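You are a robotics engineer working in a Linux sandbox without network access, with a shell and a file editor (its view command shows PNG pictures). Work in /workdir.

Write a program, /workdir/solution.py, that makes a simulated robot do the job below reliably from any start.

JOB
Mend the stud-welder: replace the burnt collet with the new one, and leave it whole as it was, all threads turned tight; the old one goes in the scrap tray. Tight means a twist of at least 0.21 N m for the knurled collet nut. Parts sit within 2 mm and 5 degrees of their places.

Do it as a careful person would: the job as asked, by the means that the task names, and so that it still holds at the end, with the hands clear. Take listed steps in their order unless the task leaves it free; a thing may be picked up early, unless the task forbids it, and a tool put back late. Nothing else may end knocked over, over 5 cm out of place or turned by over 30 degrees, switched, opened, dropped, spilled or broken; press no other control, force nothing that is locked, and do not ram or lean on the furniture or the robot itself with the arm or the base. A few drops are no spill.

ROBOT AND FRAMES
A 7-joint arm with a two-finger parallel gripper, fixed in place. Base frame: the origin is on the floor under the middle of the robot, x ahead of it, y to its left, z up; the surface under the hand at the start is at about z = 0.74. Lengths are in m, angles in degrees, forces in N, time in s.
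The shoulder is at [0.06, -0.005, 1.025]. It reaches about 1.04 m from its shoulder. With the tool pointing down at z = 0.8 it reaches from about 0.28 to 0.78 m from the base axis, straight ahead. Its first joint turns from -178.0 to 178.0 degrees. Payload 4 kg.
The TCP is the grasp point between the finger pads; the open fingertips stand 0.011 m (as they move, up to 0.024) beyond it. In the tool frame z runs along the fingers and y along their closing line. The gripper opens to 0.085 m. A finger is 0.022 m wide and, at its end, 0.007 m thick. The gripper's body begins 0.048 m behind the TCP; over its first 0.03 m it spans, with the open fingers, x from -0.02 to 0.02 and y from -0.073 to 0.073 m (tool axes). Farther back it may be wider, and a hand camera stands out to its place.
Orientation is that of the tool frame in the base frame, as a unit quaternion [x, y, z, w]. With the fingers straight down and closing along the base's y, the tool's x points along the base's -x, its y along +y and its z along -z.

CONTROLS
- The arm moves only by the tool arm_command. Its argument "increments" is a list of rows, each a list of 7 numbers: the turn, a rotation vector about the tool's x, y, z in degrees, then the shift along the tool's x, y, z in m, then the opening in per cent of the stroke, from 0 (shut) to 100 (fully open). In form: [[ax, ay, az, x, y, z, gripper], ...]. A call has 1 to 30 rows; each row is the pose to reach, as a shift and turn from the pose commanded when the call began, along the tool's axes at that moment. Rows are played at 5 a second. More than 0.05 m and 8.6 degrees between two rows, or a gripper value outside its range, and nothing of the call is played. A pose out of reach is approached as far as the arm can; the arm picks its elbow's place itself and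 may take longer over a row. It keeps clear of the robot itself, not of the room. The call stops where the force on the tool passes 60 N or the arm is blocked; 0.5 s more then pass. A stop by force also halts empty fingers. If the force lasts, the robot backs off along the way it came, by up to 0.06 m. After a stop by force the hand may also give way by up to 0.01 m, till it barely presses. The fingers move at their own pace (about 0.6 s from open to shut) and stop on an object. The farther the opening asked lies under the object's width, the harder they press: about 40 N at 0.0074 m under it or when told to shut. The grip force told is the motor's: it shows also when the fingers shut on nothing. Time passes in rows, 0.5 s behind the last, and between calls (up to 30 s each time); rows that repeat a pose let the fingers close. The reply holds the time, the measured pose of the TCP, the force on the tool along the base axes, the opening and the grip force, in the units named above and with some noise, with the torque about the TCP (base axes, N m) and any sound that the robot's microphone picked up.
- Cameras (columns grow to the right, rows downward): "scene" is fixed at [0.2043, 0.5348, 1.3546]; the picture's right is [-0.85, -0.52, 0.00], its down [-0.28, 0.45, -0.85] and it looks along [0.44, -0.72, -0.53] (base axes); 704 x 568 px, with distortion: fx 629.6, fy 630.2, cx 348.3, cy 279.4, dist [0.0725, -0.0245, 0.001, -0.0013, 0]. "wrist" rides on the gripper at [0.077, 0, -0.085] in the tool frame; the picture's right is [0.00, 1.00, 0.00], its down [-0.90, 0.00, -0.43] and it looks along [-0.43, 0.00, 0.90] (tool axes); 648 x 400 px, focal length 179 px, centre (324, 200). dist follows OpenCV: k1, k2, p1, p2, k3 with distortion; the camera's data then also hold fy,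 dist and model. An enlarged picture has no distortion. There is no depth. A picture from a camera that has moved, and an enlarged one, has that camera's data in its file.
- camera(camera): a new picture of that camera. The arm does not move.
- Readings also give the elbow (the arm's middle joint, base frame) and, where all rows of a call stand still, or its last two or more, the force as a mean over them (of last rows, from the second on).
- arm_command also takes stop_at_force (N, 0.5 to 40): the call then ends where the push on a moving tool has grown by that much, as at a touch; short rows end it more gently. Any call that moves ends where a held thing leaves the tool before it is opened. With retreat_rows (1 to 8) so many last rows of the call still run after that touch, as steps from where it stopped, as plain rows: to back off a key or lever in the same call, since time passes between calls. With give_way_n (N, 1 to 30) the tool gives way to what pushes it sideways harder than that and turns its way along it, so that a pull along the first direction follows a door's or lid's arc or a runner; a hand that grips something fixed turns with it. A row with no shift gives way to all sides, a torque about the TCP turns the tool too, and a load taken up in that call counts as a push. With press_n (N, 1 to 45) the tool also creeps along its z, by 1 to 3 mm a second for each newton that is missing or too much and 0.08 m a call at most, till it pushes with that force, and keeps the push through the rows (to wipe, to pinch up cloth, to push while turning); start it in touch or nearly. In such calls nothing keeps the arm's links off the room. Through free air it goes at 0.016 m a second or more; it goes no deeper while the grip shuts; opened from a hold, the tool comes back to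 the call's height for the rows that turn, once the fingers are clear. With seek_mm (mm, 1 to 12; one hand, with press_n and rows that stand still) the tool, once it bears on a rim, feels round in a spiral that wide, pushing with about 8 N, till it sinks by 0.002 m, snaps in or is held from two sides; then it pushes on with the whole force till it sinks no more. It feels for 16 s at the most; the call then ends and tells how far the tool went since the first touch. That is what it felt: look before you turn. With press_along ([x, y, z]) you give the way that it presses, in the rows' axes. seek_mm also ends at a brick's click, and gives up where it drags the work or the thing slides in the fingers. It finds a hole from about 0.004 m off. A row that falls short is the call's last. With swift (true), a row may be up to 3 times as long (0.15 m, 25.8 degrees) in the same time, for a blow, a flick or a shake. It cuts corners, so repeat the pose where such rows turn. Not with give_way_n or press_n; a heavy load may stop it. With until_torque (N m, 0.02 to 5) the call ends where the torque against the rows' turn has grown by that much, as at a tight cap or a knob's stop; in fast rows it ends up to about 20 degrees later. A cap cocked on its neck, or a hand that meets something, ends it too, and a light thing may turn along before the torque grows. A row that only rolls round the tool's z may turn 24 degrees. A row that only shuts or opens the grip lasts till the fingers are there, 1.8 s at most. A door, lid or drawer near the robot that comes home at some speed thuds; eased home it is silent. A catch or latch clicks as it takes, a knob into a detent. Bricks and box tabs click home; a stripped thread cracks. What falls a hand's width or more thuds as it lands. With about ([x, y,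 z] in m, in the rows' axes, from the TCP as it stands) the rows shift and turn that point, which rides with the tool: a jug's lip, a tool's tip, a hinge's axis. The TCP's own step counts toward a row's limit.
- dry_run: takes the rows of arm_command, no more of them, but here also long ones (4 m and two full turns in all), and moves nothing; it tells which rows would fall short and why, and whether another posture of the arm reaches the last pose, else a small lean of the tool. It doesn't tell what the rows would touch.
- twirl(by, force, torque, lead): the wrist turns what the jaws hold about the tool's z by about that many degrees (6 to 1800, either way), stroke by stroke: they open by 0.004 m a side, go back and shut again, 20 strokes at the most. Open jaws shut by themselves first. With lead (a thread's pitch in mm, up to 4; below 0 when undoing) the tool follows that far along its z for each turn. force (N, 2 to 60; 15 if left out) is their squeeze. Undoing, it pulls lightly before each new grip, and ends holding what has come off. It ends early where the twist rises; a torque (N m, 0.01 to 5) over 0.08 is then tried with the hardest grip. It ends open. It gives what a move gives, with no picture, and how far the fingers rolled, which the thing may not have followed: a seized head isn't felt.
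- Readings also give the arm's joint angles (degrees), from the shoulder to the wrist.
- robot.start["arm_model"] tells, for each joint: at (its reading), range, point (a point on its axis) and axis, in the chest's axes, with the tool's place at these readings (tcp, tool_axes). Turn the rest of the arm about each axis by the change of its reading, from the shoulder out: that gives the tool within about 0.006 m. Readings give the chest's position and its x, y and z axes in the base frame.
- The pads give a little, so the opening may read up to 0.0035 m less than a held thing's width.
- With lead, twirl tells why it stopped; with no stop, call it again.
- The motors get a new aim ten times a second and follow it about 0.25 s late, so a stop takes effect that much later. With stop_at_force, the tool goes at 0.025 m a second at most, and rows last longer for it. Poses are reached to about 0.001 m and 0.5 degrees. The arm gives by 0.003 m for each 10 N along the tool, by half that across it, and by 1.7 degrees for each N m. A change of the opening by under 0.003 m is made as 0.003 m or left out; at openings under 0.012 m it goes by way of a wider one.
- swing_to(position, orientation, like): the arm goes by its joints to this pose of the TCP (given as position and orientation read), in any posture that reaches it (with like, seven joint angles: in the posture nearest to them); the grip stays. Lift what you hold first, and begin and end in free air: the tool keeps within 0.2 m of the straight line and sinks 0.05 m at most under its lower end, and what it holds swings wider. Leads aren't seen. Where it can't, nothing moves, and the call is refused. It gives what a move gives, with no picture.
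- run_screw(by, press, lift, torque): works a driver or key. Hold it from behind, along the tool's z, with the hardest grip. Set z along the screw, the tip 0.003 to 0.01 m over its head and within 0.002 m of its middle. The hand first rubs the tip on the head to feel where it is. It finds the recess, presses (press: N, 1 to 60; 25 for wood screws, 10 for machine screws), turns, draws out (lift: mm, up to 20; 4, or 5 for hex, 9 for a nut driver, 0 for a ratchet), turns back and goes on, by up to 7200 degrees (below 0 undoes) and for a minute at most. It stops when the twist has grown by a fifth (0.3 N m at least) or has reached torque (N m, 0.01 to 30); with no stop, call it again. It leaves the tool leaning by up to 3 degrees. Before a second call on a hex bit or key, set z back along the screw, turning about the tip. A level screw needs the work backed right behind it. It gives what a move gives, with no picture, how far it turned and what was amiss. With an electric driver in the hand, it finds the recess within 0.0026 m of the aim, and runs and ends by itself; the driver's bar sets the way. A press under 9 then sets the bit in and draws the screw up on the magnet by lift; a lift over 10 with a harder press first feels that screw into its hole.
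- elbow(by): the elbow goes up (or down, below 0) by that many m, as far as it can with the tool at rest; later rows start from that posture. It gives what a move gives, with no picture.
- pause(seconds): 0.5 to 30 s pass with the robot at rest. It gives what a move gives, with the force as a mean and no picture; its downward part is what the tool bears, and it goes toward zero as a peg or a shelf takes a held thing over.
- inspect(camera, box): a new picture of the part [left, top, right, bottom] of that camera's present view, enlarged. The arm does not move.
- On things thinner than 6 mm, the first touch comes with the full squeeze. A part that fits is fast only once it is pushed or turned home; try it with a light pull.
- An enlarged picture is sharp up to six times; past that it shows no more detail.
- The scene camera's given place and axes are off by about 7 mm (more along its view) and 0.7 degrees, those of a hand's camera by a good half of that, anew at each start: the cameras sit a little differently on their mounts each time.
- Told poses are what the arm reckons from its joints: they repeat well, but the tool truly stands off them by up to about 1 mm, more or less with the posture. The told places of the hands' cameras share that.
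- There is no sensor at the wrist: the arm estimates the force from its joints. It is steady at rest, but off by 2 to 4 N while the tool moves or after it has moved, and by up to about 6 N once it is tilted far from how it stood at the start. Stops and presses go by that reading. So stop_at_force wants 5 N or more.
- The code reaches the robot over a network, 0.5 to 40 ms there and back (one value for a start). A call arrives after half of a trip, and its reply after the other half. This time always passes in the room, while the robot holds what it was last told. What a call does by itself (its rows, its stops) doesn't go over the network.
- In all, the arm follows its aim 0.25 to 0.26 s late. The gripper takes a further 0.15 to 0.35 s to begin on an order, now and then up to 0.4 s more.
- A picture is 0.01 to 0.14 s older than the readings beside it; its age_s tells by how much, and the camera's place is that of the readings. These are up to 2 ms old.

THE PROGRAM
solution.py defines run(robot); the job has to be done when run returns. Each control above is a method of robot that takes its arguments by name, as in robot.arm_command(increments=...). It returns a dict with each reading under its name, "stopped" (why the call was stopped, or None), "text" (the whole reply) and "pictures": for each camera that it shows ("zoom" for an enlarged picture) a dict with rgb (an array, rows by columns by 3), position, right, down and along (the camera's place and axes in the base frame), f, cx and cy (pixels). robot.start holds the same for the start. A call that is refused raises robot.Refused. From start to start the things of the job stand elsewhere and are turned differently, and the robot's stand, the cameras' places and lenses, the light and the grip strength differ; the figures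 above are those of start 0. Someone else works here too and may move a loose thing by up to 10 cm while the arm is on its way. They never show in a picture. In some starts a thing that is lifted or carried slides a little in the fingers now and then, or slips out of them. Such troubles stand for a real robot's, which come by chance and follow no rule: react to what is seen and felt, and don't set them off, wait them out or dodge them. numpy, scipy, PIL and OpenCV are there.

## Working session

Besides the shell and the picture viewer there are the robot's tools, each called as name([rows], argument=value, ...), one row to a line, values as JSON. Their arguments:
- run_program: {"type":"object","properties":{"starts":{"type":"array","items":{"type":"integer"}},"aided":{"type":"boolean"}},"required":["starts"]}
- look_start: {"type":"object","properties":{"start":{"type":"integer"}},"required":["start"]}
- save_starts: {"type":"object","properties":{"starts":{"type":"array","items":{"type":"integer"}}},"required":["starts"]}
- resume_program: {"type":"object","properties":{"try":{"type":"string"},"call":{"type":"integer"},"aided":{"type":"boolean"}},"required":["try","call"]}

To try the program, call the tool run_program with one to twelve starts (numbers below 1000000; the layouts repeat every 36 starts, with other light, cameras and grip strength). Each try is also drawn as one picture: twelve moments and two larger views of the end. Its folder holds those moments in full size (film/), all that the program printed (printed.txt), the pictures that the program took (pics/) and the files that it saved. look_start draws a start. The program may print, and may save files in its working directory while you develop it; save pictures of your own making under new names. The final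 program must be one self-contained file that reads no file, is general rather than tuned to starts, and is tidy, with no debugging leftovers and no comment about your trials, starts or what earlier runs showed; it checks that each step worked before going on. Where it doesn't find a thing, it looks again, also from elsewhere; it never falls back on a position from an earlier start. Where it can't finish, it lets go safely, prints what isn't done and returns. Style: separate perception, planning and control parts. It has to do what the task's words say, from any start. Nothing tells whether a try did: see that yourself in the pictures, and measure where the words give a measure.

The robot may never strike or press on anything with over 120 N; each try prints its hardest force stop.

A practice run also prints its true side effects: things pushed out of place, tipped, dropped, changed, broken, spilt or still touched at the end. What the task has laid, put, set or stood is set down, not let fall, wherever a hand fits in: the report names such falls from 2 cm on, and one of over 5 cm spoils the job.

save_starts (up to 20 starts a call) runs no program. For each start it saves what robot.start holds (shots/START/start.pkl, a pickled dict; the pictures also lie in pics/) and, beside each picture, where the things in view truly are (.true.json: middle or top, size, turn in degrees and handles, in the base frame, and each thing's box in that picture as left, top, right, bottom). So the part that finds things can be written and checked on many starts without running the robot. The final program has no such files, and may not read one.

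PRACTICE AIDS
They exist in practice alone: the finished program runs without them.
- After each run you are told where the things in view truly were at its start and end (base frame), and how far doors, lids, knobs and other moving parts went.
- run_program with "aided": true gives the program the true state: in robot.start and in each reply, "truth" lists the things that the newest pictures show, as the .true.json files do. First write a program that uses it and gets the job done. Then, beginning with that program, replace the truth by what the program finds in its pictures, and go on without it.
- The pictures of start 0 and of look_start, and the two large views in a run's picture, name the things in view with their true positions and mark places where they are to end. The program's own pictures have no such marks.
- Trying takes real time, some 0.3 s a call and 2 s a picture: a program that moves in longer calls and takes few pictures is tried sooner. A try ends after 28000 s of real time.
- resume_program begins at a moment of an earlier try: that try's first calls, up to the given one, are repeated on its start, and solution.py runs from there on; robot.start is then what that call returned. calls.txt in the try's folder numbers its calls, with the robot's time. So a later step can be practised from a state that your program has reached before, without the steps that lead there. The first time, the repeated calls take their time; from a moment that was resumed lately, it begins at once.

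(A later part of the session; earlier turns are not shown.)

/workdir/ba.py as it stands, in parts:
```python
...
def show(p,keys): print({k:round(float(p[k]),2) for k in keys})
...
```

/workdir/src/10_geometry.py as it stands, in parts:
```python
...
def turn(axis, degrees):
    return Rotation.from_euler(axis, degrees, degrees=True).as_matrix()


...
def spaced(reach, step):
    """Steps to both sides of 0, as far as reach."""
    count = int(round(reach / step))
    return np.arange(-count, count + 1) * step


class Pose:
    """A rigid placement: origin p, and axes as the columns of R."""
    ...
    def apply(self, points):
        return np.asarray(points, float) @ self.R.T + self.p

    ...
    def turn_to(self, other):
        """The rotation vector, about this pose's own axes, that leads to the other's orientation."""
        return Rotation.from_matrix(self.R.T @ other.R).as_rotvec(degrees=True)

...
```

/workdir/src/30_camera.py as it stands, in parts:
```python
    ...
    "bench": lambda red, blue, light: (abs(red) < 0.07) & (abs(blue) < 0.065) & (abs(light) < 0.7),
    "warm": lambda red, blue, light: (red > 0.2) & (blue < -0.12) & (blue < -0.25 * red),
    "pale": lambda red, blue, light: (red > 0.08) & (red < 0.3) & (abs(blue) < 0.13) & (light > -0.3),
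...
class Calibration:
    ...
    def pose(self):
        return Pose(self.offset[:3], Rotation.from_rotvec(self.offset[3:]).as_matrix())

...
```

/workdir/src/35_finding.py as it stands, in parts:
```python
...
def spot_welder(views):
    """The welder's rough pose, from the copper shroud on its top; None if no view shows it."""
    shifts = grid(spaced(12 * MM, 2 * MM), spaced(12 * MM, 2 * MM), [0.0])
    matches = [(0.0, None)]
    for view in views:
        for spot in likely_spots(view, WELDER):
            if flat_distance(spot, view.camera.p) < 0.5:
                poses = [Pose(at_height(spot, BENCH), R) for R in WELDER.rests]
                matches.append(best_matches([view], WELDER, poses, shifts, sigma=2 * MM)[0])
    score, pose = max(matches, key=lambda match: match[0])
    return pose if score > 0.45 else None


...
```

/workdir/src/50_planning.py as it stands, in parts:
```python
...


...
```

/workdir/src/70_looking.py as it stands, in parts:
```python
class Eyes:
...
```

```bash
        """Lists (lean of the part, tilt of the tool) at which it can be set down, the most upright first."""
        options = [(lean, wrap(self.slant + side * lean)) for lean in self.part.leans for side in SIDES]
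        return [(lean, tilt) for lean, tilt in options if TILT_RANGE[0] <= tilt <= TILT_RANGE[1]]

    def tool_to_seat(self, point, yaw):
        """The tool's pose that has the part upright with its underside at a point."""
        tool = tool_pose(point, yaw, self.slant)
        return tool.shifted(-tool.R @ self.pose.p)

    def tool_to_rest(self, point, yaw, tilt):
        """The tool's pose that has the part resting on a level, with its middle over a point of it."""
        tool = tool_pose(point, yaw, tilt)
        corners = self.part.at(tool @ self.pose).corners()
        return tool.shifted(point - at_height((corners.min(0) + corners.max(0)) / 2, corners[:, 2].min()))


# ---- the arm's reach ---------------------------------------------------------------------------------

SHOULDER = np.array([0.06, -0.005, 1.025])
UPPER_ARM, FOREARM, WRIST_TO_TCP, FULL_STRETCH = 0.421, 0.314, 0.3095, 0.729
FINGERS_DOWN = np.diag([1.0, -1.0, -1.0])
TILT_RANGE = (-36, 70)      # of the tool near the bench; below 0 the camera goes down
SEATING_TILT = 16           # the most with which the hand fits between the welder's legs


def tool_pose(point, yaw, tilt=0.0):
    """Fingers down with the camera toward yaw, then tilted about their closing line."""
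    return Pose(point, turn("z", yaw) @ FINGERS_DOWN @ turn("y", tilt))


def azimuth(point):
    return bearing(point - SHOULDER)


def wrist_from_shoulder(tool):
    return tool.p - WRIST_TO_TCP * tool.axis - SHOULDER


def posture(tool):
    """With the elbow up: the arm's stretch, the wrist's bend, and its roll (0 with the camera outward)."""
    wrist = wrist_from_shoulder(tool)
    stretch = np.linalg.norm(wrist)
    droop = np.arccos(np.clip((FOREARM ** 2 + stretch ** 2 - UPPER_ARM ** 2) / (2 * FOREARM * stretch), -1, 1))
    forearm = Rotation.from_rotvec(droop * unit(np.cross(UP, wrist))).apply(wrist)
    hinge = np.cross(tool.axis, forearm) @ tool.R
    return stretch, angle_between(forearm, tool.axis), float(np.degrees(np.arctan2(-hinge[0], hinge[1])))


def in_reach(tool):
    stretch, bend, roll = posture(tool)
    return 0.3 < stretch < FULL_STRETCH and 20 < bend < 110 and abs(roll) < 158


def headroom(tool):
    """How far the tool can rise before the arm is at full stretch."""
    wrist = wrist_from_shoulder(tool)
    return np.sqrt(max(FULL_STRETCH ** 2 - wrist[0] ** 2 - wrist[1] ** 2, 0)) - wrist[2]


def tool_angles(tool):
    """Yaw, pitch and bank of the tool, with the yaw counted as the wrist has to wind to it."""
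    angles = Rotation.from_matrix(tool.R @ FINGERS_DOWN).as_euler("ZYX", degrees=True)
    wound = bearing(wrist_from_shoulder(tool)) + posture(tool)[2]
    angles[0] = wound + wrap(angles[0] - wound)
    return angles


def line_between(start, goal, step=0.02, angle_step=8.0):
    """The poses that lead from start to goal in short steps, without start."""
    a, b = tool_angles(start), tool_angles(goal)
    count = int(np.ceil(max(np.linalg.norm(goal.p - start.p) / step, np.linalg.norm(b - a) / angle_step, 1e-3)))
    shares = np.arange(1, count + 1)[:, None] / count
    turns = Rotation.from_euler("ZYX", a + shares * (b - a), degrees=True).as_matrix()
    return [Pose(p, R @ FINGERS_DOWN) for p, R in zip(start.p + shares * (goal.p - start.p), turns)]


def winding(start, goal):
    return abs(tool_angles(goal)[0] - tool_angles(start)[0])


def can_go(start, goal):
    """Whether the goal is in reach, and the way there neither straightens the wrist nor folds it too far."""
    return in_reach(goal) and all(12 < posture(tool)[1] < 114 for tool in line_between(start, goal, 0.05, 15))


# ---- room for the hand -------------------------------------------------------------------------------

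class Space:
    """The room that the hand, at one opening and with what it holds, has among the obstacles."""
    PLENTY = 0.03

    def __init__(self, obstacles, opening, held=None):
        self.obstacles = obstacles
        self.bodies = [Body(fingers(opening) + HAND_BACK, Pose(np.zeros(3)))]
        self.bodies += [held.part.at(held.pose)] if held else []
        self.corners = np.vstack([body.corners() for body in self.bodies])
        self.low, self.high = self.corners.min(0) - self.PLENTY, self.corners.max(0) + self.PLENTY

    def clearance(self, tool):
        near = tool.undo(self.obstacles)
        near = near[np.all((near > self.low) & (near < self.high), axis=1)]
        return min(body.distance(near).min(initial=self.PLENTY) for body in self.bodies)

    def lowest(self, tool):
        return tool.apply(self.corners)[:, 2].min()

    def lifted_clear(self, tool, margin=0.02):
        """The tool's pose, raised if need be till it has this margin to everything."""
        tool = tool.shifted(max(0.0, BENCH + margin - self.lowest(tool)) * UP)
        while (gap := self.clearance(tool)) < margin:
            tool = tool.shifted(max(margin - gap, 5 * MM) * UP)
        return tool


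def plan_route(space, start, goal):
    """Waypoints up, across and down: no higher than it takes to clear everything and any standing part."""
    line = [start] + line_between(start, goal)
    floor = min(start.p[2], goal.p[2])
    needed = np.array([space.lifted_clear(Pose(at_height(tool.p, floor), tool.R)).p[2] for tool in line])
    wished = np.maximum(needed, [tool.p[2] + BENCH + 0.06 - space.lowest(tool) for tool in line])
    wished[[0, -1]] = np.maximum(wished[[0, -1]], [start.p[2], goal.p[2]])
    places = np.array([tool.p[:2] for tool in line])
    ramps = (wished - np.linalg.norm(places[:, None] - places, axis=2)).max(axis=1)
    ceiling = [tool.p[2] + headroom(tool) for tool in line]
    heights = np.maximum(ndimage.maximum_filter1d(needed, 3), np.minimum(ramps, ceiling))
    return [Pose(at_height(tool.p, z), tool.R) for tool, z in zip(line, heights)] + [goal]


def viewpoint(space, target, roll, offset):
    """A pose with the target at offset (along the tool's axes), or as near to that as reach and room allow."""
    tool = tool_pose(target, azimuth(target) + roll)
    tool = tool.shifted(-tool.R @ offset)
    inward = unit(at_height(SHOULDER - target, 0))
    for pull in np.arange(0, 0.31, 0.03):
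        pose = space.lifted_clear(tool.shifted(pull * inward), 0.025)
        if in_reach(pose):
            return pose
    return None


def plan_viewpoints(space, screens, target, radius, height, start):
    """Two poses from which the hand's camera sees the surroundings of a target well, and from different sides."""
    points = target + grid([-radius, 0, radius], [-radius, 0, radius], [0.0])
    options = []
    for roll, ahead in product(range(-150, 151, 30), (0.01, 0.06, 0.11)):
        tool = viewpoint(space, target, roll, np.array([ahead, 0, height]))
        if tool and can_go(start, tool):
            camera = tool @ HAND_CAMERA
            seen = camera.undo(points)
            missed = np.any(abs(seen[:, :2]) > seen[:, 2:] * (1.5, 1.0), axis=1)
            for body in screens + [Body(body.shape, tool @ body.pose) for body in space.bodies[1:]]:
                missed |= body.hides(points, camera.p, 0.0)
            missed |= Body(space.bodies[0].shape[:-len(HAND_BACK)], tool).hides(points, camera.p, 0.0)
            options.append((6 * missed.mean() + 6 * np.linalg.norm(camera.p - target) + 3 * ahead, tool, camera.p - target))
    if not options:
        return []
    _, first, sight = min(options, key=lambda option: option[0] + winding(start, option[1]) / 400)
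    _, second, _ = min(options, key=lambda option: option[0] + winding(first, option[1]) / 400
                       - min(angle_between(sight, option[2]), 32) / 15)
    return [first, second]


# ---- taking hold and setting down --------------------------------------------------------------------

@dataclass
class Grasp:
    tool: Pose
    opening: float

    @property
    def hover(self):
        return self.tool.shifted(-0.04 * self.tool.axis)


def grip_pose(part, pose, yaw, tilt):
    """The tool's pose that has the pads on the part and the fingertips just above what the part rests on."""
    tip, half_width = fingertip(part.width), 0.011
    tool = tool_pose(pose.apply(part.grip_at * UP), yaw, tilt)
    tool = tool.shifted((half_width - tip) * tool.axis)
    lowest = tool.apply([[side * half_width, 0, tip] for side in SIDES])[:, 2].min()
    return tool.shifted(max(0.0, part.at(pose).corners()[:, 2].min() + MM - lowest) * UP)


def regrips_needed(held):
    """How often a part that is held this way has to be set down before it can go on the welder."""
    if abs(held.slant) <= SEATING_TILT:
        return 0
    options = held.resting_tilts()
    return 1 + held.part.leans.index(options[0][0]) if options else None


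def plan_grasp(obstacles, part, pose, start, for_seating=True):
    """The best way to take a part, or None. One that lies is taken so that it can be stood up."""
    if not part.is_round:
        yaws = pose.yaw + np.array([90, -90])
    elif abs(pose.axis[2]) < 0.99:
        yaws = bearing(pose.axis) + np.array([0, 180])
    else:
        yaws = pose.yaw + np.arange(0, 360, 15)
    obstacles = obstacles[obstacles[:, 2] > part.at(pose).corners()[:, 2].min() + 2 * MM]
    shut = Space(obstacles, part.width)
    opened = {spare: Space(obstacles, part.width + spare) for spare in (0.02, 0.01)}
    options = []
    for yaw, tilt in product(yaws, (0, -8, 8, -15, 15, -24, 24, -30, -35, 35, 45, 55, 62)):
        tool = grip_pose(part, pose, yaw, tilt)
        held = Held(part, tool.inverse() @ pose)
        regrips = regrips_needed(held)
        if regrips is not None and in_reach(tool) and headroom(tool) > 0.035:
            cost = abs(tilt) / 12 + winding(start, tool) / 400 + for_seating * 10 * regrips
            options.append((cost + (abs(held.resting_tilts()[0][1]) / 10 if for_seating and regrips else 0), tool))
    best, least = None, np.inf
    for (cost, tool), spare in product(sorted(options, key=lambda option: option[0]), opened):
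        if cost < least and shut.clearance(tool) > 0.5 * MM and shut.lowest(tool) > BENCH - MM:
            grasp = Grasp(tool, part.width + spare)
            way = (tool, tool.shifted(-0.02 * tool.axis), grasp.hover, tool.shifted(0.025 * UP))
            gap = min(opened[spare].clearance(pose) for pose in way)
            cost += 3 * (1 - gap / Space.PLENTY) ** 3 + 100 * (0.02 - spare)
            if gap > 1.5 * MM and cost < least and can_go(start, grasp.hover):
                best, least = grasp, cost
    return best


def yaws_from(start):
    return [start.yaw + turned for turned in sorted(range(-180, 180, 15), key=abs)]


def plan_parking(scene, held, start):
    """The tool's pose that sets the held part down, as upright as it can, on open bench near the welder."""
    lean, tilt = (held.resting_tilts() or [(None, 0.0)])[0]
    obstacles = scene.obstacles()
    space = Space(obstacles, held.part.width + 0.02, held)
    radius = np.linalg.norm(held.part.at(Pose(np.zeros(3))).corners()[:, :2], axis=1).max()
    cells, room = scene.bench.cells[::4, ::4], scene.bench.room(scene.bodies())[::4, ::4] - radius
    merit = (np.minimum(room, 0.075) - 0.1 * np.linalg.norm(cells - scene.welder.p, axis=2)
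             - 0.3 * np.maximum(abs(np.linalg.norm((cells - SHOULDER)[..., :2], axis=2) - 0.5) - 0.08, 0))
    spots = cells[room > 0.03][np.argsort(-merit[room > 0.03])]
    for spot, yaw in product(spots[:60], yaws_from(start)):
        tool = held.tool_to_rest(spot, yaw, tilt)
        if can_go(start, tool) and headroom(tool) > 0.08 and space.clearance(tool) > 0.02:
            if not lean or leads_on(obstacles, held, tool):
                return tool
    raise GiveUp(f"there is no room to set the {held.part.name} down")


def leads_on(obstacles, held, tool):
    """Whether a part that is set down from this pose can be taken again in a better way."""
    pose = tool @ held.pose
    grasp = plan_grasp(obstacles, held.part, pose, tool)
    return grasp and regrips_needed(Held(held.part, grasp.tool.inverse() @ pose)) < regrips_needed(held)


def plan_scrapping(scene, held, start):
    """The tool's pose that sets the held part down in the middle of the tray."""
    space = Space(scene.obstacles(), held.part.width + 0.02)
    tilts = sorted((tilt for _, tilt in held.resting_tilts()), key=abs) + [0.0]
    for tilt, yaw in product(tilts, yaws_from(start)):
        tool = held.tool_to_rest(scene.tray.p + TRAY_FLOOR * MM * UP, yaw, tilt)
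        if can_go(start, tool) and headroom(tool) > 0.05 and space.clearance(tool.shifted(0.012 * UP)) > 0.008:
            return tool
    raise Mishap("the scrap tray is out of reach")


def seating_yaw(welder, held=None):
    """The tool's yaw that has the fingers close across the line of the welder's legs."""
    if held and not held.part.is_round:
        return welder.yaw - (tool_pose(welder.p, 0, held.slant) @ held.pose).yaw
    tilt = held.slant if held else 0.0
    poses = [tool_pose(welder.p + 0.15 * UP, welder.yaw + 90 * side, tilt) for side in SIDES]
    return min(poses, key=lambda tool: abs(posture(tool)[2])).yaw


EOF
cat > src/60_control.py <<'EOF'
# ======================================================================================================
# Control
# ======================================================================================================

class Arm:
    """Moves the tool along poses in the base frame, and keeps track of what the hand holds."""

    def __init__(self, robot, scene):
        self.robot, self.scene = robot, scene
        self.held, self.sounds = None, []
        self._read(robot.start)
        self.aim, self.opening = self.pose, self.width

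    def _read(self, reply):
        self.pose = Pose(reply["position"], Rotation.from_quat(reply["orientation"]).as_matrix())
        self.width, self.stopped = reply["grip_width"], reply["stopped"]
        self.sounds.append(str(reply.get("heard") or ""))
        if self.held and self.width < self.held.part.width - 6 * MM or "left the tool" in (self.stopped or ""):
            self.aim = self.pose
            self._lose_part()

    def _lose_part(self):
        held, self.held = self.held, None
        if held:
            self.scene.lose(held.part, self.pose @ held.pose)
            self._read(self.robot.pause(seconds=3))
        raise Mishap(f"the {held.part.name if held else 'part'} slipped out of the fingers")

    def _play(self, poses, **options):
        """Runs through the poses, one a row. Tells whether a touch ended that early."""
        grip = float(np.clip(100 * self.opening / FULLY_OPEN, 0, 100))
        for first in range(0, len(poses), 30):
            chunk = poses[first:first + 30]
            rows = [[*map(float, self.aim.turn_to(pose)), *map(float, self.aim.undo(pose.p)), grip] for pose in chunk]
            self._read(self.robot.arm_command(increments=rows, **options))
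            if self.stopped and "stop_at_force" in options:
                way = unit(chunk[-1].p - self.aim.p)
                self.aim = self.aim.shifted(way * np.dot(way, self.pose.p - self.aim.p))
                return True
            self.aim = chunk[-1]
            astray = np.linalg.norm(self.pose.p - self.aim.p) > 8 * MM or max(abs(self.aim.turn_to(self.pose))) > 5
            if self.stopped or astray and not options:
                self.aim = self.pose
                raise Mishap(f"the arm fell short ({self.stopped or 'out of reach'})")
        return False

    def move(self, *goals, step=0.03, angle_step=8.0):
        poses = [self.aim]
        for goal in goals:
            poses += line_between(poses[-1], goal, step, angle_step)
        self._play(poses[1:] + poses[-1:])

    def rise(self, by, step=0.03):
        self.move(self.aim.shifted(float(np.clip(headroom(self.aim), 0, by)) * UP), step=step)

    def travel(self, goal, opening=None):
        """Goes to a pose round everything that is known to be in the way."""
        opening = self.opening if self.held or opening is None else opening
        space = Space(self.scene.obstacles(), max(opening, self.width), self.held)
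        route = plan_route(space, self.aim, goal)
        if opening != self.opening and route[0].p[2] > self.aim.p[2] + 5 * MM:
            self.move(route.pop(0))
        self.opening = opening
        self.move(*route, angle_step=8.4)
        self._trim_aim()

    def _trim_aim(self):
        """In free air the tool scatters about its true aim, so each landing corrects the reckoned aim a little."""
        turned = Rotation.from_rotvec(0.25 * self.aim.turn_to(self.pose), degrees=True).as_matrix()
        self.aim = Pose(0.75 * self.aim.p + 0.25 * self.pose.p, self.aim.R @ turned)

    def feel_to(self, point, force=7.0):
        """Goes gently toward a point. Tells whether it touched something on the way."""
        count = max(1, int(np.ceil(np.linalg.norm(point - self.aim.p) / (2.5 * MM))))
        poses = [Pose(p, self.aim.R) for p in np.linspace(self.aim.p, point, count + 1)[1:]]
        return self._play(poses, stop_at_force=force)

    def set_opening(self, opening):
        self.opening = opening
        self._play([self.aim] * 2)

    def press(self, force, seconds):
        self._play([self.aim] * int(5 * seconds), press_n=force)
        self.aim = self.pose

    def swing_to(self, goal):
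        """Takes up the elbow-up posture that the planning counts on."""
        like = [azimuth(goal.p), 20, 0, 80, 0, 80, posture(goal)[2]]
        orientation = Rotation.from_matrix(goal.R).as_quat()
        self._read(self.robot.swing_to(position=goal.p.tolist(), orientation=orientation.tolist(), like=like))
        self.aim = self.pose

    def screw_in(self, degrees, torque):
        """One stroke of the wrist with the jaws closing by themselves. Tells whether the torque was reached."""
        self._read(self.robot.twirl(by=degrees, force=20, torque=torque, lead=THREAD_PITCH / MM))
        self.aim, self.opening = self.pose, self.width
        return "rose to the torque" in (self.stopped or "")


EOF
cat > src/70_looking.py <<'EOF'
class Eyes:
    """Takes the hand's camera to where it sees what is wanted, and enters what it finds in the scene."""

    def __init__(self, robot, arm, scene):
        self.robot, self.arm, self.scene = robot, arm, scene
        self.calibration, self.overviews = Calibration(), []
        self.lens = View(robot.start["pictures"]["wrist"], self.calibration)

    def _view(self, picture):
        return View(picture, self.calibration, [Body(fingers(self.arm.width), self.arm.pose)])

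    def overview(self):
        return self._view(self.robot.camera(camera="wrist")["pictures"]["wrist"])

    def close_up(self, point, radius):
        """An enlarged picture of what lies within radius of a point."""
        seen = (self.arm.pose @ HAND_CAMERA @ self.calibration.pose()).undo(point)
        depth, size = max(seen[2], 0.02), self.lens.size
        half = size / size[1] * np.clip(self.lens.f * radius / depth, size[1] / 12, size[1] / 2)
        middle = np.clip(self.lens.centre + self.lens.f * seen[:2] / depth, half, size - half)
        box = [int(round(edge)) for edge in (*(middle - half), *(middle + half))]
        return self._view(self.robot.inspect(camera="wrist", box=box)["pictures"]["zoom"])

    def _viewpoints(self, target, radius, height, without=None):
        """Goes to each of two viewpoints in turn."""
        arm = self.arm
        space = Space(self.scene.obstacles(), arm.width if arm.held else FULLY_OPEN, arm.held)
        screens = [body for body in self.scene.bodies(without) if body.distance(target) > 0]
        for tool in plan_viewpoints(space, screens, target, radius, height, arm.aim):
            arm.travel(tool, FULLY_OPEN)
            yield tool

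    # ---- the workplace

    def survey(self):
        """Finds the welder from high above, maps the bench round it, and measures it from close by."""
        def high_pose(heading, roll):
            return tool_pose(at_height(SHOULDER, 1.06) + turn("z", heading) @ [0.48, 0, 0], heading + roll)

        def look_from(heading, roll):
            self.arm.move(high_pose(heading, roll))
            self.overviews.append(self.overview())
            return self.overviews[-1]

        self.arm.swing_to(high_pose(0, -90))
        self.calibration.learn_bench([self.lens, look_from(0, -90)])
        welder = spot_welder(self.overviews[-1:])
        for heading, roll in ((-40, -90), (-80, -90), (-40, 90), (0, 90), (40, 90), (80, 90), (40, -90)):
            welder = welder or spot_welder([look_from(heading, roll)])
        if welder is None:
            raise GiveUp("the welder is nowhere to be seen")
        toward_room = wrap(welder.yaw + 90 - azimuth(welder.p)) > 0
        for heading, roll in ((38, -90), (20, 0), (0, 90), (-25, 90)):
            look_from(azimuth(welder.p) + (heading if toward_room else -heading), roll if toward_room else -roll)
        self._enter_welder(welder)
        self._enter_welder(self._measure_welder(welder))

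    def _enter_welder(self, welder):
        self.scene.welder = welder
        self.scene.parts = {part: self.scene.seat(part) for part in STACK}
        self.scene.bench = BenchMap(welder.p, self.overviews)

    def _measure_welder(self, welder):
        """Fits the welder's pose, and the camera's true place on the hand, to close-ups from all round."""
        space, views = Space(self.scene.obstacles(), FULLY_OPEN), []
        for roll, offset in ((120, (0.03, 0, 0.06)), (85, (0.06, 0.04, 0.05)), (35, (0, -0.03, 0.07)),
                             (-20, (0.05, 0.04, 0.05)), (-80, (0.06, -0.04, 0.08)), (-115, (-0.01, 0.02, 0.05))):
            tool = viewpoint(space, welder.apply(0.15 * UP), roll, np.array(offset))
            if tool is None:
                continue
            self.arm.travel(tool, FULLY_OPEN)
            views.append(self.close_up(welder.apply(0.1 * UP), 0.085))
            if len(views) == 1:
                poses = [welder @ Pose(np.zeros(3), turn("z", yaw)) for yaw in spaced(6, 1.5)]
                welder = best_matches(views, WELDER, poses, grid(spaced(0.024, 0.002), spaced(0.024, 0.002), [0.0]))[0][1]
            fit = fit_edges(views, WELDER.at(welder), [0.01, 0.01, 0, 0, 0, 0.05], calibration=self.calibration,
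                            reaches=(12, 8, 5, 3, 2, 2))
            welder = fit.pose
        if len(views) < 4 or fit.support < SURE:
            raise Mishap("the close-ups of the welder don't agree")
        return welder

    def find_tray(self):
        scene = self.scene
        known = scene.bodies()[:1]
        if scene.tray is None:
            scene.tray = next(filter(None, (spot_tray(view, known) for view in self.overviews)), None)
        for target, height in product([pose.p for pose in (scene.tray, scene.welder) if pose], (0.17, 0.27)):
            for _ in self._viewpoints(target + 0.03 * UP, 0.09, height):
                if tray := spot_tray(self.overview(), known):
                    scene.tray = tray
                    return
        raise Mishap("the scrap tray is nowhere to be seen")

    # ---- the parts

    def find(self, part):
        """Looks for a part where it should be, then wherever else its colour shows. Returns its pose."""
        scene = self.scene
        expected = scene.parts.get(part)
        last = expected or scene.last_seen.get(part)
        if expected:
            if self._examine(part, expected.apply(part.mark), expected, last):
                return scene.parts[part]
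            scene.lose(part, expected)
        tried = []
        for spot in self._leads(part, last):
            if all(flat_distance(spot, other) > 0.02 for other in tried):
                tried.append(spot)
                if self._examine(part, spot, None, last):
                    return scene.parts[part]
        raise Mishap(f"the {part.name} is nowhere to be seen")

    def _leads(self, part, last):
        scene = self.scene
        near = at_height((last or scene.welder).p, BENCH + 0.02)

        def spots(view):
            found = [spot for spot in likely_spots(view, part, scene.bodies(part, WELDER_WORKS))
                     if scene.bench.may_hold_a_part(spot)]
            return sorted(found, key=lambda spot: flat_distance(spot, near))[:3]

        if last is None:
            for view in self.overviews:
                yield from spots(view)
        elif flat_distance(near, scene.welder.p) < 0.03:
            yield scene.seat(part).apply(part.mark)
        around = [scene.welder.apply([x, y, 0.02]) for x, y in ((0, 0), (0, 0.3), (-0.2, 0), (0, -0.25), (0.15, 0.1))]
        for target in [near] + around:
            for view in [self.overview() for _ in self._viewpoints(target, 0.1, 0.2)]:
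                yield from spots(view)
        yield scene.welder.apply(0.07 * UP)

    def _examine(self, part, spot, expected, last):
        scene = self.scene
        radius = (0.04 if expected else 0.06) if part.is_round else 0.08
        views = [self.close_up(spot, radius) for _ in self._viewpoints(spot, radius / 2, 0.085, part)]
        pose = locate(views, part, spot, scene.bodies(part), expected) if views else None
        if pose is None:
            return False
        if last and not part.is_round and abs(wrap(pose.yaw - last.yaw)) > 90:
            pose = pose @ Pose(np.zeros(3), turn("z", 180))
        scene.parts[part] = pose
        for view in views:
            scene.bench.carve(view, [part.at(pose)])
        return True

    def confirm(self, part):
        """Checks that the part is between the open fingers, and returns its pose."""
        pose = self.scene.parts[part]
        view = self.close_up(pose.apply(part.mark), 0.035)
        found = locate_again(view, part, pose, self.scene.bodies(part))
        if found is None:
            self.scene.lose(part, pose)
            raise Mishap(f"the {part.name} is no longer where it was")
        return found

    def look_in_hand(self, over_welder=False):
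        """Measures how the held part sits in the fingers and, over the welder, where the welder is from here."""
        arm, scene = self.arm, self.scene
        part, pose = arm.held.part, arm.pose @ arm.held.pose
        view = self.close_up(pose.p + 0.005 * UP, 0.042)
        if found := locate_in_hand(view, part, pose, arm.pose):
            arm.held = Held(part, arm.pose.inverse() @ found)
        if over_welder:
            others = scene.bodies()[1:] + [part.at(found or pose)]
            fit = fit_edges([view], scene.bodies()[0], [0.5 * MM, 0.5 * MM, 0, 0, 0, 0], others=others)
            if fit.support > LIKELY:
                scene.welder = fit.pose


EOF
cat > src/80_handling.py <<'EOF'
class Handler:
    """Takes parts, sets them down, and works the welder's thread and snap fit."""
    STROKE = 100            # of the wrist between the welder's legs
    TIGHT = 0.35            # N m, with a margin over what the nut asks for the noise of the reading
    NUDGES = [np.zeros(3)] + [turn("z", angle) @ [radius, 0, 0] for radius in (0.8 * MM, 1.6 * MM)
                              for angle in (0, 180, 90, 270, 45, 225, 135, 315)]

    def __init__(self, arm, eyes, scene):
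        self.arm, self.eyes, self.scene = arm, eyes, scene

    def fetch(self, part, for_seating=True):
        """Ends with the part in the hand; for seating, in a grip that can hold it upright over the welder."""
        arm = self.arm
        for _ in range(5):
            if arm.held is None:
                self._pick(part, for_seating)
            if not for_seating or regrips_needed(arm.held) == 0:
                return
            self.park()
        raise Mishap(f"the {part.name} won't stand upright")

    def _pick(self, part, for_seating):
        arm, scene = self.arm, self.scene
        pose = scene.parts[part] if scene.on_spindle(part) else self.eyes.find(part)
        if part is NUT and scene.on_spindle(NUT) and pose.p[2] < scene.seat(NUT).p[2] + THREAD_LENGTH + 2 * MM:
            pose = self._unscrew()
        else:
            grasp = plan_grasp(scene.obstacles(part), part, pose, arm.aim, for_seating)
            if grasp is None:
                raise Mishap(f"the hand can't get at the {part.name}")
            pose = self._reach_round(part, grasp)
            tool = arm.pose
            self._shut_on(part)
            pose = arm.pose @ tool.inverse() @ pose.shifted(np.zeros(3)) if False else pose
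        in_hand = arm.pose.inverse() @ pose
        in_hand = in_hand.shifted([0, -in_hand.apply(part.grip_at * UP)[1], 0])
        arm.held = Held(part, in_hand)
        del scene.parts[part]
        arm.rise(0.025, step=3 * MM)

    def _reach_round(self, part, grasp):
        """Brings the open fingers round a part, and returns its pose as seen from there."""
        arm = self.arm
        arm.travel(grasp.hover, grasp.opening)
        if arm.feel_to(grasp.tool.p, 8.0):
            if np.linalg.norm(arm.pose.p - grasp.tool.p) > 3 * MM:
                self.scene.lose(part, self.scene.parts[part])
                raise Mishap(f"the fingers met something on their way to the {part.name}")
            arm.rise(0.7 * MM)
        return self.eyes.confirm(part)

    def _shut_on(self, part):
        self.arm.set_opening(0.0)
        if not -4 * MM < self.arm.width - part.width < 2.5 * MM:
            self.arm.set_opening(max(self.arm.width, part.width) + 0.01)
            self.scene.lose(part, self.scene.parts[part])
            raise Mishap(f"the fingers missed the {part.name}")

    def _release(self):
        arm = self.arm
        held, arm.held = arm.held, None
        self.scene.parts[held.part] = arm.pose @ held.pose
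        arm.set_opening(held.part.width + 0.012)

    def _height_over(self, level):
        return self.arm.held.part.at(self.arm.pose @ self.arm.held.pose).corners()[:, 2].min() - level

    def _lower_onto(self, level):
        """Lowers the held part till it bears on something. Returns how far above the level that is."""
        self.arm.feel_to(self.arm.aim.p - (self._height_over(level) + 5 * MM) * UP)
        return self._height_over(level)

    def _set_down(self, tool, level):
        arm = self.arm
        arm.travel(tool.shifted(0.03 * UP))
        self.eyes.look_in_hand()
        if self._lower_onto(level) > 3 * MM:
            self.eyes.look_in_hand()
            if self._lower_onto(level) > 6 * MM:
                raise Mishap(f"something is in the way under the {arm.held.part.name}")
        self._release()
        arm.rise(0.04)

    def park(self):
        self._set_down(plan_parking(self.scene, self.arm.held, self.arm.aim), BENCH)

    def put_in_tray(self):
        self._set_down(plan_scrapping(self.scene, self.arm.held, self.arm.aim), BENCH + TRAY_FLOOR * MM)

    def slip_on(self, above_seat=0.0):
        """Lowers the held part onto the welder, feeling for the way if it meets a rim, and lets go there."""
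        arm, scene, part = self.arm, self.scene, self.arm.held.part
        yaw, level = seating_yaw(scene.welder, arm.held), scene.seat(part).p[2] + above_seat
        arm.travel(arm.held.tool_to_seat(scene.welder.p + (part.entry + 0.022) * UP, yaw))
        self.eyes.look_in_hand(over_welder=True)
        if regrips_needed(arm.held) != 0:
            raise Mishap(f"the {part.name} has turned in the fingers")
        height = scene.welder.p[2] + part.entry + 0.006
        for nudge in self.NUDGES:
            tool = arm.held.tool_to_seat(at_height(scene.welder.p + nudge, height), yaw)
            arm.move(Pose(at_height(arm.aim.p, tool.p[2]), arm.aim.R) if nudge.any() else tool, tool, step=0.01)
            gap = self._lower_onto(level)
            if gap > 2.5 * MM and not nudge.any():
                self.eyes.look_in_hand()
                gap = self._height_over(level)
            if gap <= 2.5 * MM:
                self._release()
                return
            height = level + gap + 3 * MM
        raise Mishap(f"the {part.name} won't go on")

    # ---- the nut's thread

    def _nut_grip(self, turned):
        """The tool round the nut, wherever on its thread that is, turned anticlockwise from between the legs."""
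        pose = self.scene.seat(NUT).shifted(THREAD_LENGTH / 2 * UP)
        return grip_pose(NUT, pose, seating_yaw(self.scene.welder) + turned, 0)

    def _unscrew(self):
        """Undoes the nut stroke by stroke, till it follows a light pull. Returns its pose, held."""
        arm, half, pull = self.arm, self.STROKE / 2, 3 * MM
        self._reach_round(NUT, Grasp(self._nut_grip(0), NUT.width + 0.01))
        for _ in range(int(1.6 * THREAD_LENGTH / THREAD_PITCH * 360 / self.STROKE)):
            arm.move(self._nut_grip(-half), angle_step=8.4)
            self._shut_on(NUT)
            arm.move(self._nut_grip(half).shifted(THREAD_PITCH * self.STROKE / 360 * UP), angle_step=8.4)
            before = arm.pose.p[2]
            arm.rise(pull, step=MM)
            risen = arm.pose.p[2] - before
            if risen > 0.65 * pull:
                arm.rise(0.004, step=MM)
                arm.move(Pose(arm.aim.p, self._nut_grip(0).R))
                return self.scene.seat(NUT).shifted((THREAD_LENGTH + arm.pose.p[2] - before) * UP)
            arm.move(self._nut_grip(half))
            arm.set_opening(NUT.width + 0.008)
        raise GiveUp("the nut doesn't come off")

    def screw_down(self):
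        """Runs the nut down its thread till two strokes in a row end at the full torque."""
        arm, at_torque = self.arm, 0
        for _ in range(int(2 * THREAD_LENGTH / THREAD_PITCH * 360 / self.STROKE)):
            arm.opening = NUT.width + 0.008
            arm.move(self._nut_grip(self.STROKE / 2), angle_step=8.4)
            at_torque = at_torque + 1 if arm.screw_in(self.STROKE, self.TIGHT) else 0
            if at_torque == 2:
                arm.move(self._nut_grip(0))
                self.scene.parts[NUT] = self.scene.seat(NUT)
                return
        raise Mishap("the nut doesn't get tight")

    # ---- the foot's snap fit

    def press_foot(self):
        """Pushes the foot home with the fingertips on the rim of its shroud."""
        arm, opening = self.arm, 0.02
        rim = FOOT.at(self.scene.seat(FOOT)).corners()[:, 2].max()
        tool = tool_pose(at_height(self.scene.welder.p, rim + fingertip(opening)), arm.aim.yaw)
        arm.move(Pose(at_height(arm.aim.p, tool.p[2] + 0.015), arm.aim.R), tool.shifted(0.015 * UP))
        arm.set_opening(opening)
        if not arm.feel_to(tool.p - 4 * MM * UP) or arm.pose.p[2] > tool.p[2] + 5 * MM:
            raise Mishap("the gun foot isn't on its pins")
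        arm.press(36.0, seconds=2)
        arm.move(tool.shifted(0.02 * UP), step=5 * MM)


EOF
cat > src/90_job.py <<'EOF'
# ======================================================================================================
# The job
# ======================================================================================================

class Job:
    ATTEMPTS = 5

    def __init__(self, robot):
        self.robot, self.scene = robot, Scene()
        self.arm = Arm(robot, self.scene)
        self.eyes = Eyes(robot, self.arm, self.scene)
        self.hands = Handler(self.arm, self.eyes, self.scene)

    def steps(self):
        return [("find the welder", self.eyes.survey),
                ("find the scrap tray", self.eyes.find_tray),
                ("find the new collet", lambda: self.eyes.find(NEW_COLLET)),
                ("take the gun foot off", lambda: self.take_off(FOOT)),
                ("take the spatter guard off", lambda: self.take_off(GUARD)),
                ("unscrew the collet nut", lambda: self.take_off(NUT)),
                ("put the burnt collet in the scrap tray", self.scrap),
                ("fit the new collet", lambda: self.put_on(NEW_COLLET)),
                ("screw the collet nut on tight", lambda: self.put_on(NUT)),
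                ("fit the spatter guard", lambda: self.put_on(GUARD)),
                ("fit the gun foot", lambda: self.put_on(FOOT))]

    def run(self):
        steps = self.steps()
        try:
            while steps:
                self.persist(steps[0][1])
                print("Done:", steps.pop(0)[0])
        except (GiveUp, Mishap, self.robot.Refused) as trouble:
            print(f"Stopping, as {trouble}. Not done:", "; ".join(name for name, _ in steps))
        self.withdraw()

    def persist(self, step):
        """Runs a step till it works. Each one goes on from whatever state a mishap has left."""
        for _ in range(self.ATTEMPTS):
            try:
                return step()
            except Mishap as mishap:
                print(f"Trying again, as {mishap}")
                self.back_off()
        raise GiveUp("one step failed again and again")

    def back_off(self):
        try:
            self.arm.rise(0.03, step=5 * MM)
        except Mishap as mishap:
            print(f"While backing off, {mishap}")

    def take_off(self, part):
        self.hands.fetch(part, for_seating=False)
        self.hands.park()

    def scrap(self):
        scene = self.scene
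        self.hands.fetch(BURNT_COLLET, for_seating=False)
        self.eyes.find_tray()
        self.hands.put_in_tray()
        self.eyes.find_tray()
        self.eyes.find(BURNT_COLLET)
        if not scene.in_tray(BURNT_COLLET):
            raise Mishap("the burnt collet isn't in the tray")

    def put_on(self, part):
        self.hands.fetch(part)
        self.arm.sounds.clear()
        self.hands.slip_on(THREAD_LENGTH if part is NUT else 0.0)
        if part is NUT:
            self.hands.screw_down()
        if part is FOOT:
            self.hands.press_foot()
        pose, seat = self.eyes.find(part), self.scene.seat(part)
        unheard = part is FOOT and not any("snap" in sound for sound in self.arm.sounds)
        if np.linalg.norm(pose.p - seat.p) > 2 * MM or pose.lean > 4 or unheard and pose.p[2] > seat.p[2] + 0.6 * MM:
            raise Mishap(f"the {part.name} doesn't sit in its place")

    def withdraw(self):
        """Sets down whatever is still held, and takes the hand clear."""
        arm = self.arm
        try:
            if arm.held:
                self.persist(lambda: arm.held and self.hands.park())
            if self.scene.bench:
                arm.travel(tool_pose(at_height(0.35 * SHOULDER + 0.65 * arm.aim.p, 1.03), arm.aim.yaw), FULLY_OPEN)
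        except (GiveUp, Mishap, self.robot.Refused) as trouble:
            print(f"The hand isn't clear, as {trouble}")


def run(robot):
    Job(robot).run()
EOF
python3 - <<'EOF'
s=open('/workdir/src/80_handling.py').read()
s=s.replace("            tool = arm.pose\n","").replace("            pose = arm.pose @ tool.inverse() @ pose.shifted(np.zeros(3)) if False else pose\n","")
open('/workdir/src/80_handling.py','w').write(s)
s=open('/workdir/src/00_head.py').read().replace("from scipy.spatial import cKDTree\n","")
open('/workdir/src/00_head.py','w').write(s)
EOF
cat > t.py <<'EOF'
from dev import *
import pickle,time
exec(src(''))
print(HAND_CAMERA.R.T)
for y in (0,90,-90,150): print(y,posture(tool_pose([.55,0,.9],y)),tool_angles(tool_pose([.55,0,.9],y,20)))
for n in range(20):
    s=pickle.load(open(f'shots/{n}/start.pkl','rb')); c=Calibration(); T=Pose(s['position'],Rotation.from_quat(s['orientation']).as_matrix())
    v=View(s['pictures']['wrist'],c,[Body(fingers(.085),T)]); c.learn_bench([v]); t=time.time()
    shifts = grid(spaced(12 * MM, 2 * MM), spaced(12 * MM, 2 * MM), [0.0]); o=[]
    for spot in likely_spots(v, WELDER):
        if flat_distance(spot, v.camera.p) < 0.5:
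            m=best_matches([v], WELDER, [Pose(at_height(spot, BENCH), R) for R in WELDER.rests], shifts, sigma=2 * MM); o.append((round(m[0][0],2),m[0][1].p[:2],round(m[0][1].yaw),[round(a,2) for a,b in m if abs(wrap(b.yaw-m[0][1].yaw))>20][0]))
    tr=spot_tray(v,[]); print(n,'%.1fs'%(time.time()-t),len(o),sorted(o,key=lambda a:-a[0])[:2],tr and (tr.p[:2],round(tr.yaw)))
EOF
python3 t.py
```

```text
[[ 0.    1.    0.  ]
 [-0.9   0.   -0.43]
 [-0.43  0.    0.9 ]]
0 (np.float64(0.5236079162885146), 57.11612744473599, -0.5846305207051777) [ -0. -20.   0.]
90 (np.float64(0.5236079162885146), 57.11612744473599, 89.41536947929481) [ 90. -20.   0.]
-90 (np.float64(0.5236079162885146), 57.11612744473599, -90.58463052070518) [-90. -20.   0.]
150 (np.float64(0.5236079162885146), 57.11612744473599, 149.41536947929484) [150. -20.   0.]
0 3.0s 5 [(0.47, array([ 0.59, -0.23]), 0, 0.44), (0.19, array([0.82, 0.03]), -70, 0.19)] (array([0.59, 0.17]), 90)
1 2.4s 4 [(0.18, array([ 0.84, -0.21]), -10, 0.18), (0.16, array([ 0.53, -0.24]), 180, 0.14)] (array([0.64, 0.11]), 90)
2 3.1s 5 [(0.47, array([ 0.69, -0.24]), 0, 0.43), (0.25, array([ 0.63, -0.19]), 30, 0.21)] (array([0.69, 0.16]), 90)
3 1.8s 3 [(0.4, array([ 0.68, -0.13]), 0, 0.37), (0.23, array([ 0.85, -0.1 ]), 70, 0.21)] (array([0.69, 0.25]), 90)
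4 0.6s 1 [(0.11, array([0.49, 0.08]), 180, 0.11)] (array([0.64, 0.31]), 90)
5 2.5s 4 [(0.49, array([ 0.59, -0.09]), 0, 0.45), (0.19, array([ 0.54, -0.01]), -170, 0.17)] (array([0.59, 0.3 ]), 90)
6 1.2s 2 [(0.36, array([ 0.59, -0.13]), 0, 0.36), (0.12, array([ 0.45, -0.06]), -80, 0.11)] (array([0.59, 0.25]), 90)
7 0.0s 0 [] (array([0.64, 0.17]), 90)
8 1.1s 2 [(0.4, array([ 0.58, -0.13]), 0, 0.37), (0.13, array([ 0.51, -0.22]), -145, 0.12)] (array([0.58, 0.26]), 90)
9 2.4s 4 [(0.45, array([ 0.64, -0.14]), 0, 0.41), (0.19, array([ 0.82, -0.05]), 170, 0.18)] (array([0.64, 0.26]), 91)
10 1.7s 3 [(0.19, array([0.82, 0.01]), -15, 0.18), (0.19, array([ 0.83, -0.12]), -110, 0.18)] (array([0.69, 0.2 ]), 90)
11 0.6s 1 [(0.2, array([0.55, 0.54]), 90, 0.19)] (array([0.64, 0.11]), 90)
12 2.5s 4 [(0.29, array([0.78, 0.01]), 45, 0.22), (0.25, array([ 0.27, -0.51]), 130, 0.23)] (array([ 0.53, -0.31]), 45)
13 2.5s 4 [(0.5, array([ 0.59, -0.18]), 0, 0.46), (0.18, array([ 0.81, -0.15]), 155, 0.17)] (array([0.59, 0.22]), 90)
14 2.4s 4 [(0.4, array([ 0.59, -0.13]), 0, 0.38), (0.22, array([ 0.73, -0.04]), 10, 0.22)] (array([0.59, 0.26]), 90)
15 3.1s 5 [(0.22, array([0.56, 0.65]), -120, 0.19), (0.22, array([ 0.6, -0.2]), -165, 0.19)] (array([0.64, 0.1 ]), 90)
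16 1.7s 3 [(0.41, array([ 0.64, -0.23]), -5, 0.39), (0.14, array([ 0.57, -0.31]), -45, 0.14)] (array([0.64, 0.16]), 90)
17 2.3s 4 [(0.47, array([ 0.64, -0.08]), 0, 0.44), (0.19, array([ 0.81, -0.03]), -10, 0.18)] (array([0.64, 0.31]), 90)
18 3.0s 5 [(0.5, array([ 0.59, -0.18]), 0, 0.47), (0.19, array([0.49, 0.64]), 0, 0.19)] (array([0.59, 0.21]), 90)
19 4.2s 7 [(0.48, array([ 0.59, -0.27]), 0, 0.43), (0.21, array([ 0.55, -0.2 ]), -160, 0.2)] (array([0.6 , 0.11]), 90)
```

```bash
cd /workdir; python3 - <<'EOF'
s=open('src/30_camera.py').read()
s=s.replace('(red > 0.2) & (blue < -0.12) & (blue < -0.25 * red)','(red > 0.1) & (red - blue > 0.38) & (blue < -0.25 * red)')
open('src/30_camera.py','w').write(s)
s=open('src/35_finding.py').read().replace("score > 0.45","score > 0.36")
open('src/35_finding.py','w').write(s)
s=open('src/70_looking.py').read()
s=s.replace('''turn("z", yaw)) for yaw in spaced(6, 1.5)]''','''turn("z", half + yaw)) for half in (0, 180) for yaw in spaced(6, 2)]''')
open('src/70_looking.py','w').write(s)
EOF
cat > debug.py <<'EOF'


# ---- development wrapper (not part of the final program)
import pickle as _pk, time as _tm
np.set_printoptions(precision=1, suppress=True, linewidth=200)
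_LOG=open('log.txt','w'); _CASES=[]; _S={}
_NAMES={'new collet':('new collet',27),'burnt collet':('burnt collet',27),'collet nut':('knurled collet nut',10),'spatter guard':('white spatter guard',8),'gun foot':('gun foot',13.6)}
def _log(*a): print('[%3d %4.0f]'%(_S.get('n',0),_S.get('t',0)),*a,file=_LOG,flush=True)
class _Robot:
    def __init__(s,r): s._r=r; s.start=r.start; s.Refused=r.Refused
    def __getattr__(s,k):
        f=getattr(s._r,k)
        def g(**kw):
            r=f(**kw); _S['n']=_S.get('n',0)+1
            if 'time' in r: _S['t']=r['time']; _S['r']=r
            if 'truth' in r: _S['truth']=r['truth']
            if r.get('heard'): _log('   heard',r['heard'])
            if k=='twirl': _log('   twirl',r.get('fingers rolled'),(r['stopped'] or '')[-30:],'z %.1f'%(r['position'][2]*1000),np.array(r['ft_torque'])*10)
            if 'press_n' in kw: _log('   press z %.1f'%(r['position'][2]*1000),r['ft_force'])
            if r.get('stopped') and k=='arm_command' and 'changed by as much' not in r['stopped']: _log('   stop',r['stopped'])
            j=r.get('joint angles')
            if j is not None and 'position' in r:
                e=posture(Pose(r['position'],Rotation.from_quat(r['orientation']).as_matrix()))[2]-j[6]
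                if abs(e)>_S.get('je',8)+3: _S['je']=abs(e); _log('   roll estimate off by %.0f'%e,j)
            return r
        return g
def _err(part,pose):
    n,h=_NAMES[part.name]
    for t in _S.get('truth') or []:
        if t['name']==n and pose: return 'err %s tilt %s'%((pose.apply([0,0,h*MM])-t['centre'])*1000,t.get('tilt'))
    return ''
def _P(p): return p and '%s lean %.1f yaw %.1f'%(p.p*1000,p.lean,p.yaw)
def _wrap(name,show,cls=None):
    f=getattr(cls,name) if cls else globals()[name]
    def g(*a,**k):
        t=_tm.process_time(); r=f(*a,**k); s=show(r,*a,**k)
        if s is not None: _log(name,s,'(%.1fs)'%(_tm.process_time()-t) if _tm.process_time()-t>1 else '')
        return r
    setattr(cls,name,g) if cls else globals().__setitem__(name,g)
_fe=fit_edges
def fit_edges(*a,**k):
    r=_fe(*a,**k); _S.setdefault('sup',[]).append(round(r.support,2)); return r
def _sup(): s=_S.get('sup',[]); _S['sup']=[]; return s if len(s)<7 else 'max %.2f of %d'%(max(s),len(s))
def _dump(v): return dict(picture=dict(rgb=v.rgb.astype('u1'),position=v.told.p,right=v.told.R[:,0],down=v.told.R[:,1],along=v.told.R[:,2],f=v.f,cx=v.centre[0],cy=v.centre[1]),offset=v.calibration.offset,bench=v.calibration.bench,screens=[(b.pose.p,b.pose.R) for b in v.screens],width=v.width)
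_ov=Eyes._view
def _view(s,p): v=_ov(s,p); v.width=s.arm.width; return v
Eyes._view=_view
def _case(kind,views,part,pose,r,**k):
    W=_S['job'].scene; q=lambda p:p and (p.p,p.R)
    _CASES.append(dict(kind=kind,n=_S['n'],views=[_dump(v) for v in views],part=part.name,pose=q(pose),result=q(r),truth=_S.get('truth'),welder=q(W.welder),parts={p.name:q(x) for p,x in W.parts.items()},**k))
def _loc(r,views,part,near,others,expected=None):
    _case('locate',views,part,expected,r,near=near); return f'{part.name} near {near*1000} -> {_P(r)} {_err(part,r)} {_sup()}'
_wrap('locate',_loc)
def _ag(r,v,part,pose,o): _case('again',[v],part,pose,r); return f'{part.name} moved {r and (r.p-pose.p)*1000} {_err(part,r)} {_sup()}'
_wrap('locate_again',_ag)
def _ih(r,v,part,pose,tool): _case('hand',[v],part,pose,r,tool=(tool.p,tool.R)); return f'{part.name} slid {r and (r.p-pose.p)@tool.R*1000} turned {r and pose.turn_to(r)} {_err(part,r)} {_sup()}'
_wrap('locate_in_hand',_ih)
_wrap('spot_welder',lambda r,v:_P(r) or 'None')
_wrap('_measure_welder',lambda r,s,w:f'{_P(r)} mount {s.calibration.offset*([1000]*3+[57.3]*3)} {_sup()}',Eyes)
_wrap('find_tray',lambda r,s:_P(s.scene.tray),Eyes)
_wrap('look_in_hand',lambda r,s,over_welder=False:f'welder {_P(s.scene.welder)} {_sup()}' if over_welder else None,Eyes)
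_T=lambda t:t and '%s angles %s posture %s'%(t.p*1000,tool_angles(t),np.array(posture(t))*[1000,1,1])
_wrap('plan_grasp',lambda r,o,part,*a:f'{part.name} {_T(r and r.tool)} open {r and r.opening}')
_wrap('plan_parking',lambda r,*a:_T(r)); _wrap('plan_scrapping',lambda r,*a:_T(r))
_wrap('_lower_onto',lambda r,s,l:'gap %.1f F %s off %s'%(r*1000,_S['r']['ft_force'],(s.arm.pose.p-s.arm.aim.p)*1000),Handler)
_wrap('_unscrew',lambda r,s:_P(r),Handler)
_pr=print
def print(*a,**k):
    if 'file' in k: return _pr(*a,**k)
    _log('##',*a)
    if a[0]!='Done:': _pr(*a)
def run(robot):
    try: _S['job']=Job(_Robot(robot)); EXPERIMENT(_S['job'])
    finally:
        b=_S['job'].scene.bench
        _pk.dump(dict(cases=_CASES,overviews=[_dump(v) for v in _S['job'].eyes.overviews],bench=b and (b.cells,b.height,b.top)),open('cases.pkl','wb'))
def EXPERIMENT(job): job.run()
EOF
cat > build.sh <<'EOF'
#!/bin/bash
cd /workdir; cat src/*.py "$@" > solution.py; python3 -m py_compile solution.py && (python3 -m pyflakes solution.py 2>/dev/null | head)
EOF
chmod +x build.sh; ./build.sh debug.py; wc -l src/*.py
```

```text
   24 src/00_head.py
  211 src/10_geometry.py
  121 src/20_models.py
  224 src/30_camera.py
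  172 src/35_finding.py
  318 src/50_planning.py
   99 src/60_control.py
  171 src/70_looking.py
  163 src/80_handling.py
   93 src/90_job.py
 1596 total
```

run_program(starts=[0], aided=true)

```text
start 0: the program ran to its end; ended at 752 s after 343 calls; force stops 0; side effects: none; picture: runs/022_start0/film.png
truly, at the start (base frame, m): new collet middle [0.56, -0.008, 0.771], turned 169.0 degrees; white spatter guard middle [0.59, -0.23, 0.841], turned -90.0 degrees; knurled collet nut middle [0.59, -0.23, 0.835], turned -90.0 degrees; gun foot middle [0.59, -0.23, 0.876], turned -90.0 degrees; scrap top [0.59, 0.16, 0.744], turned -90.0 degrees
truly, at the end (base frame, m): white spatter guard middle [0.59, -0.23, 0.841], turned -120.0 degrees; knurled collet nut middle [0.59, -0.23, 0.835], turned -58.0 degrees; gun foot middle [0.59, -0.23, 0.876], turned -90.0 degrees; burnt collet middle [0.59, 0.163, 0.771], turned -73.0 degrees; scrap top [0.59, 0.16, 0.744], turned -90.0 degrees
Trying again, as the spatter guard slipped out of the fingers
Trying again, as the part slipped out of the fingers
Trying again, as the part slipped out of the fingers
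Trying again, as the arm fell short (out of reach)
Trying again, as the part slipped out of the fingers
Trying again, as the part slipped out of the fingers
Stopping, as one step failed again and again. Not done: fit the gun foot
```

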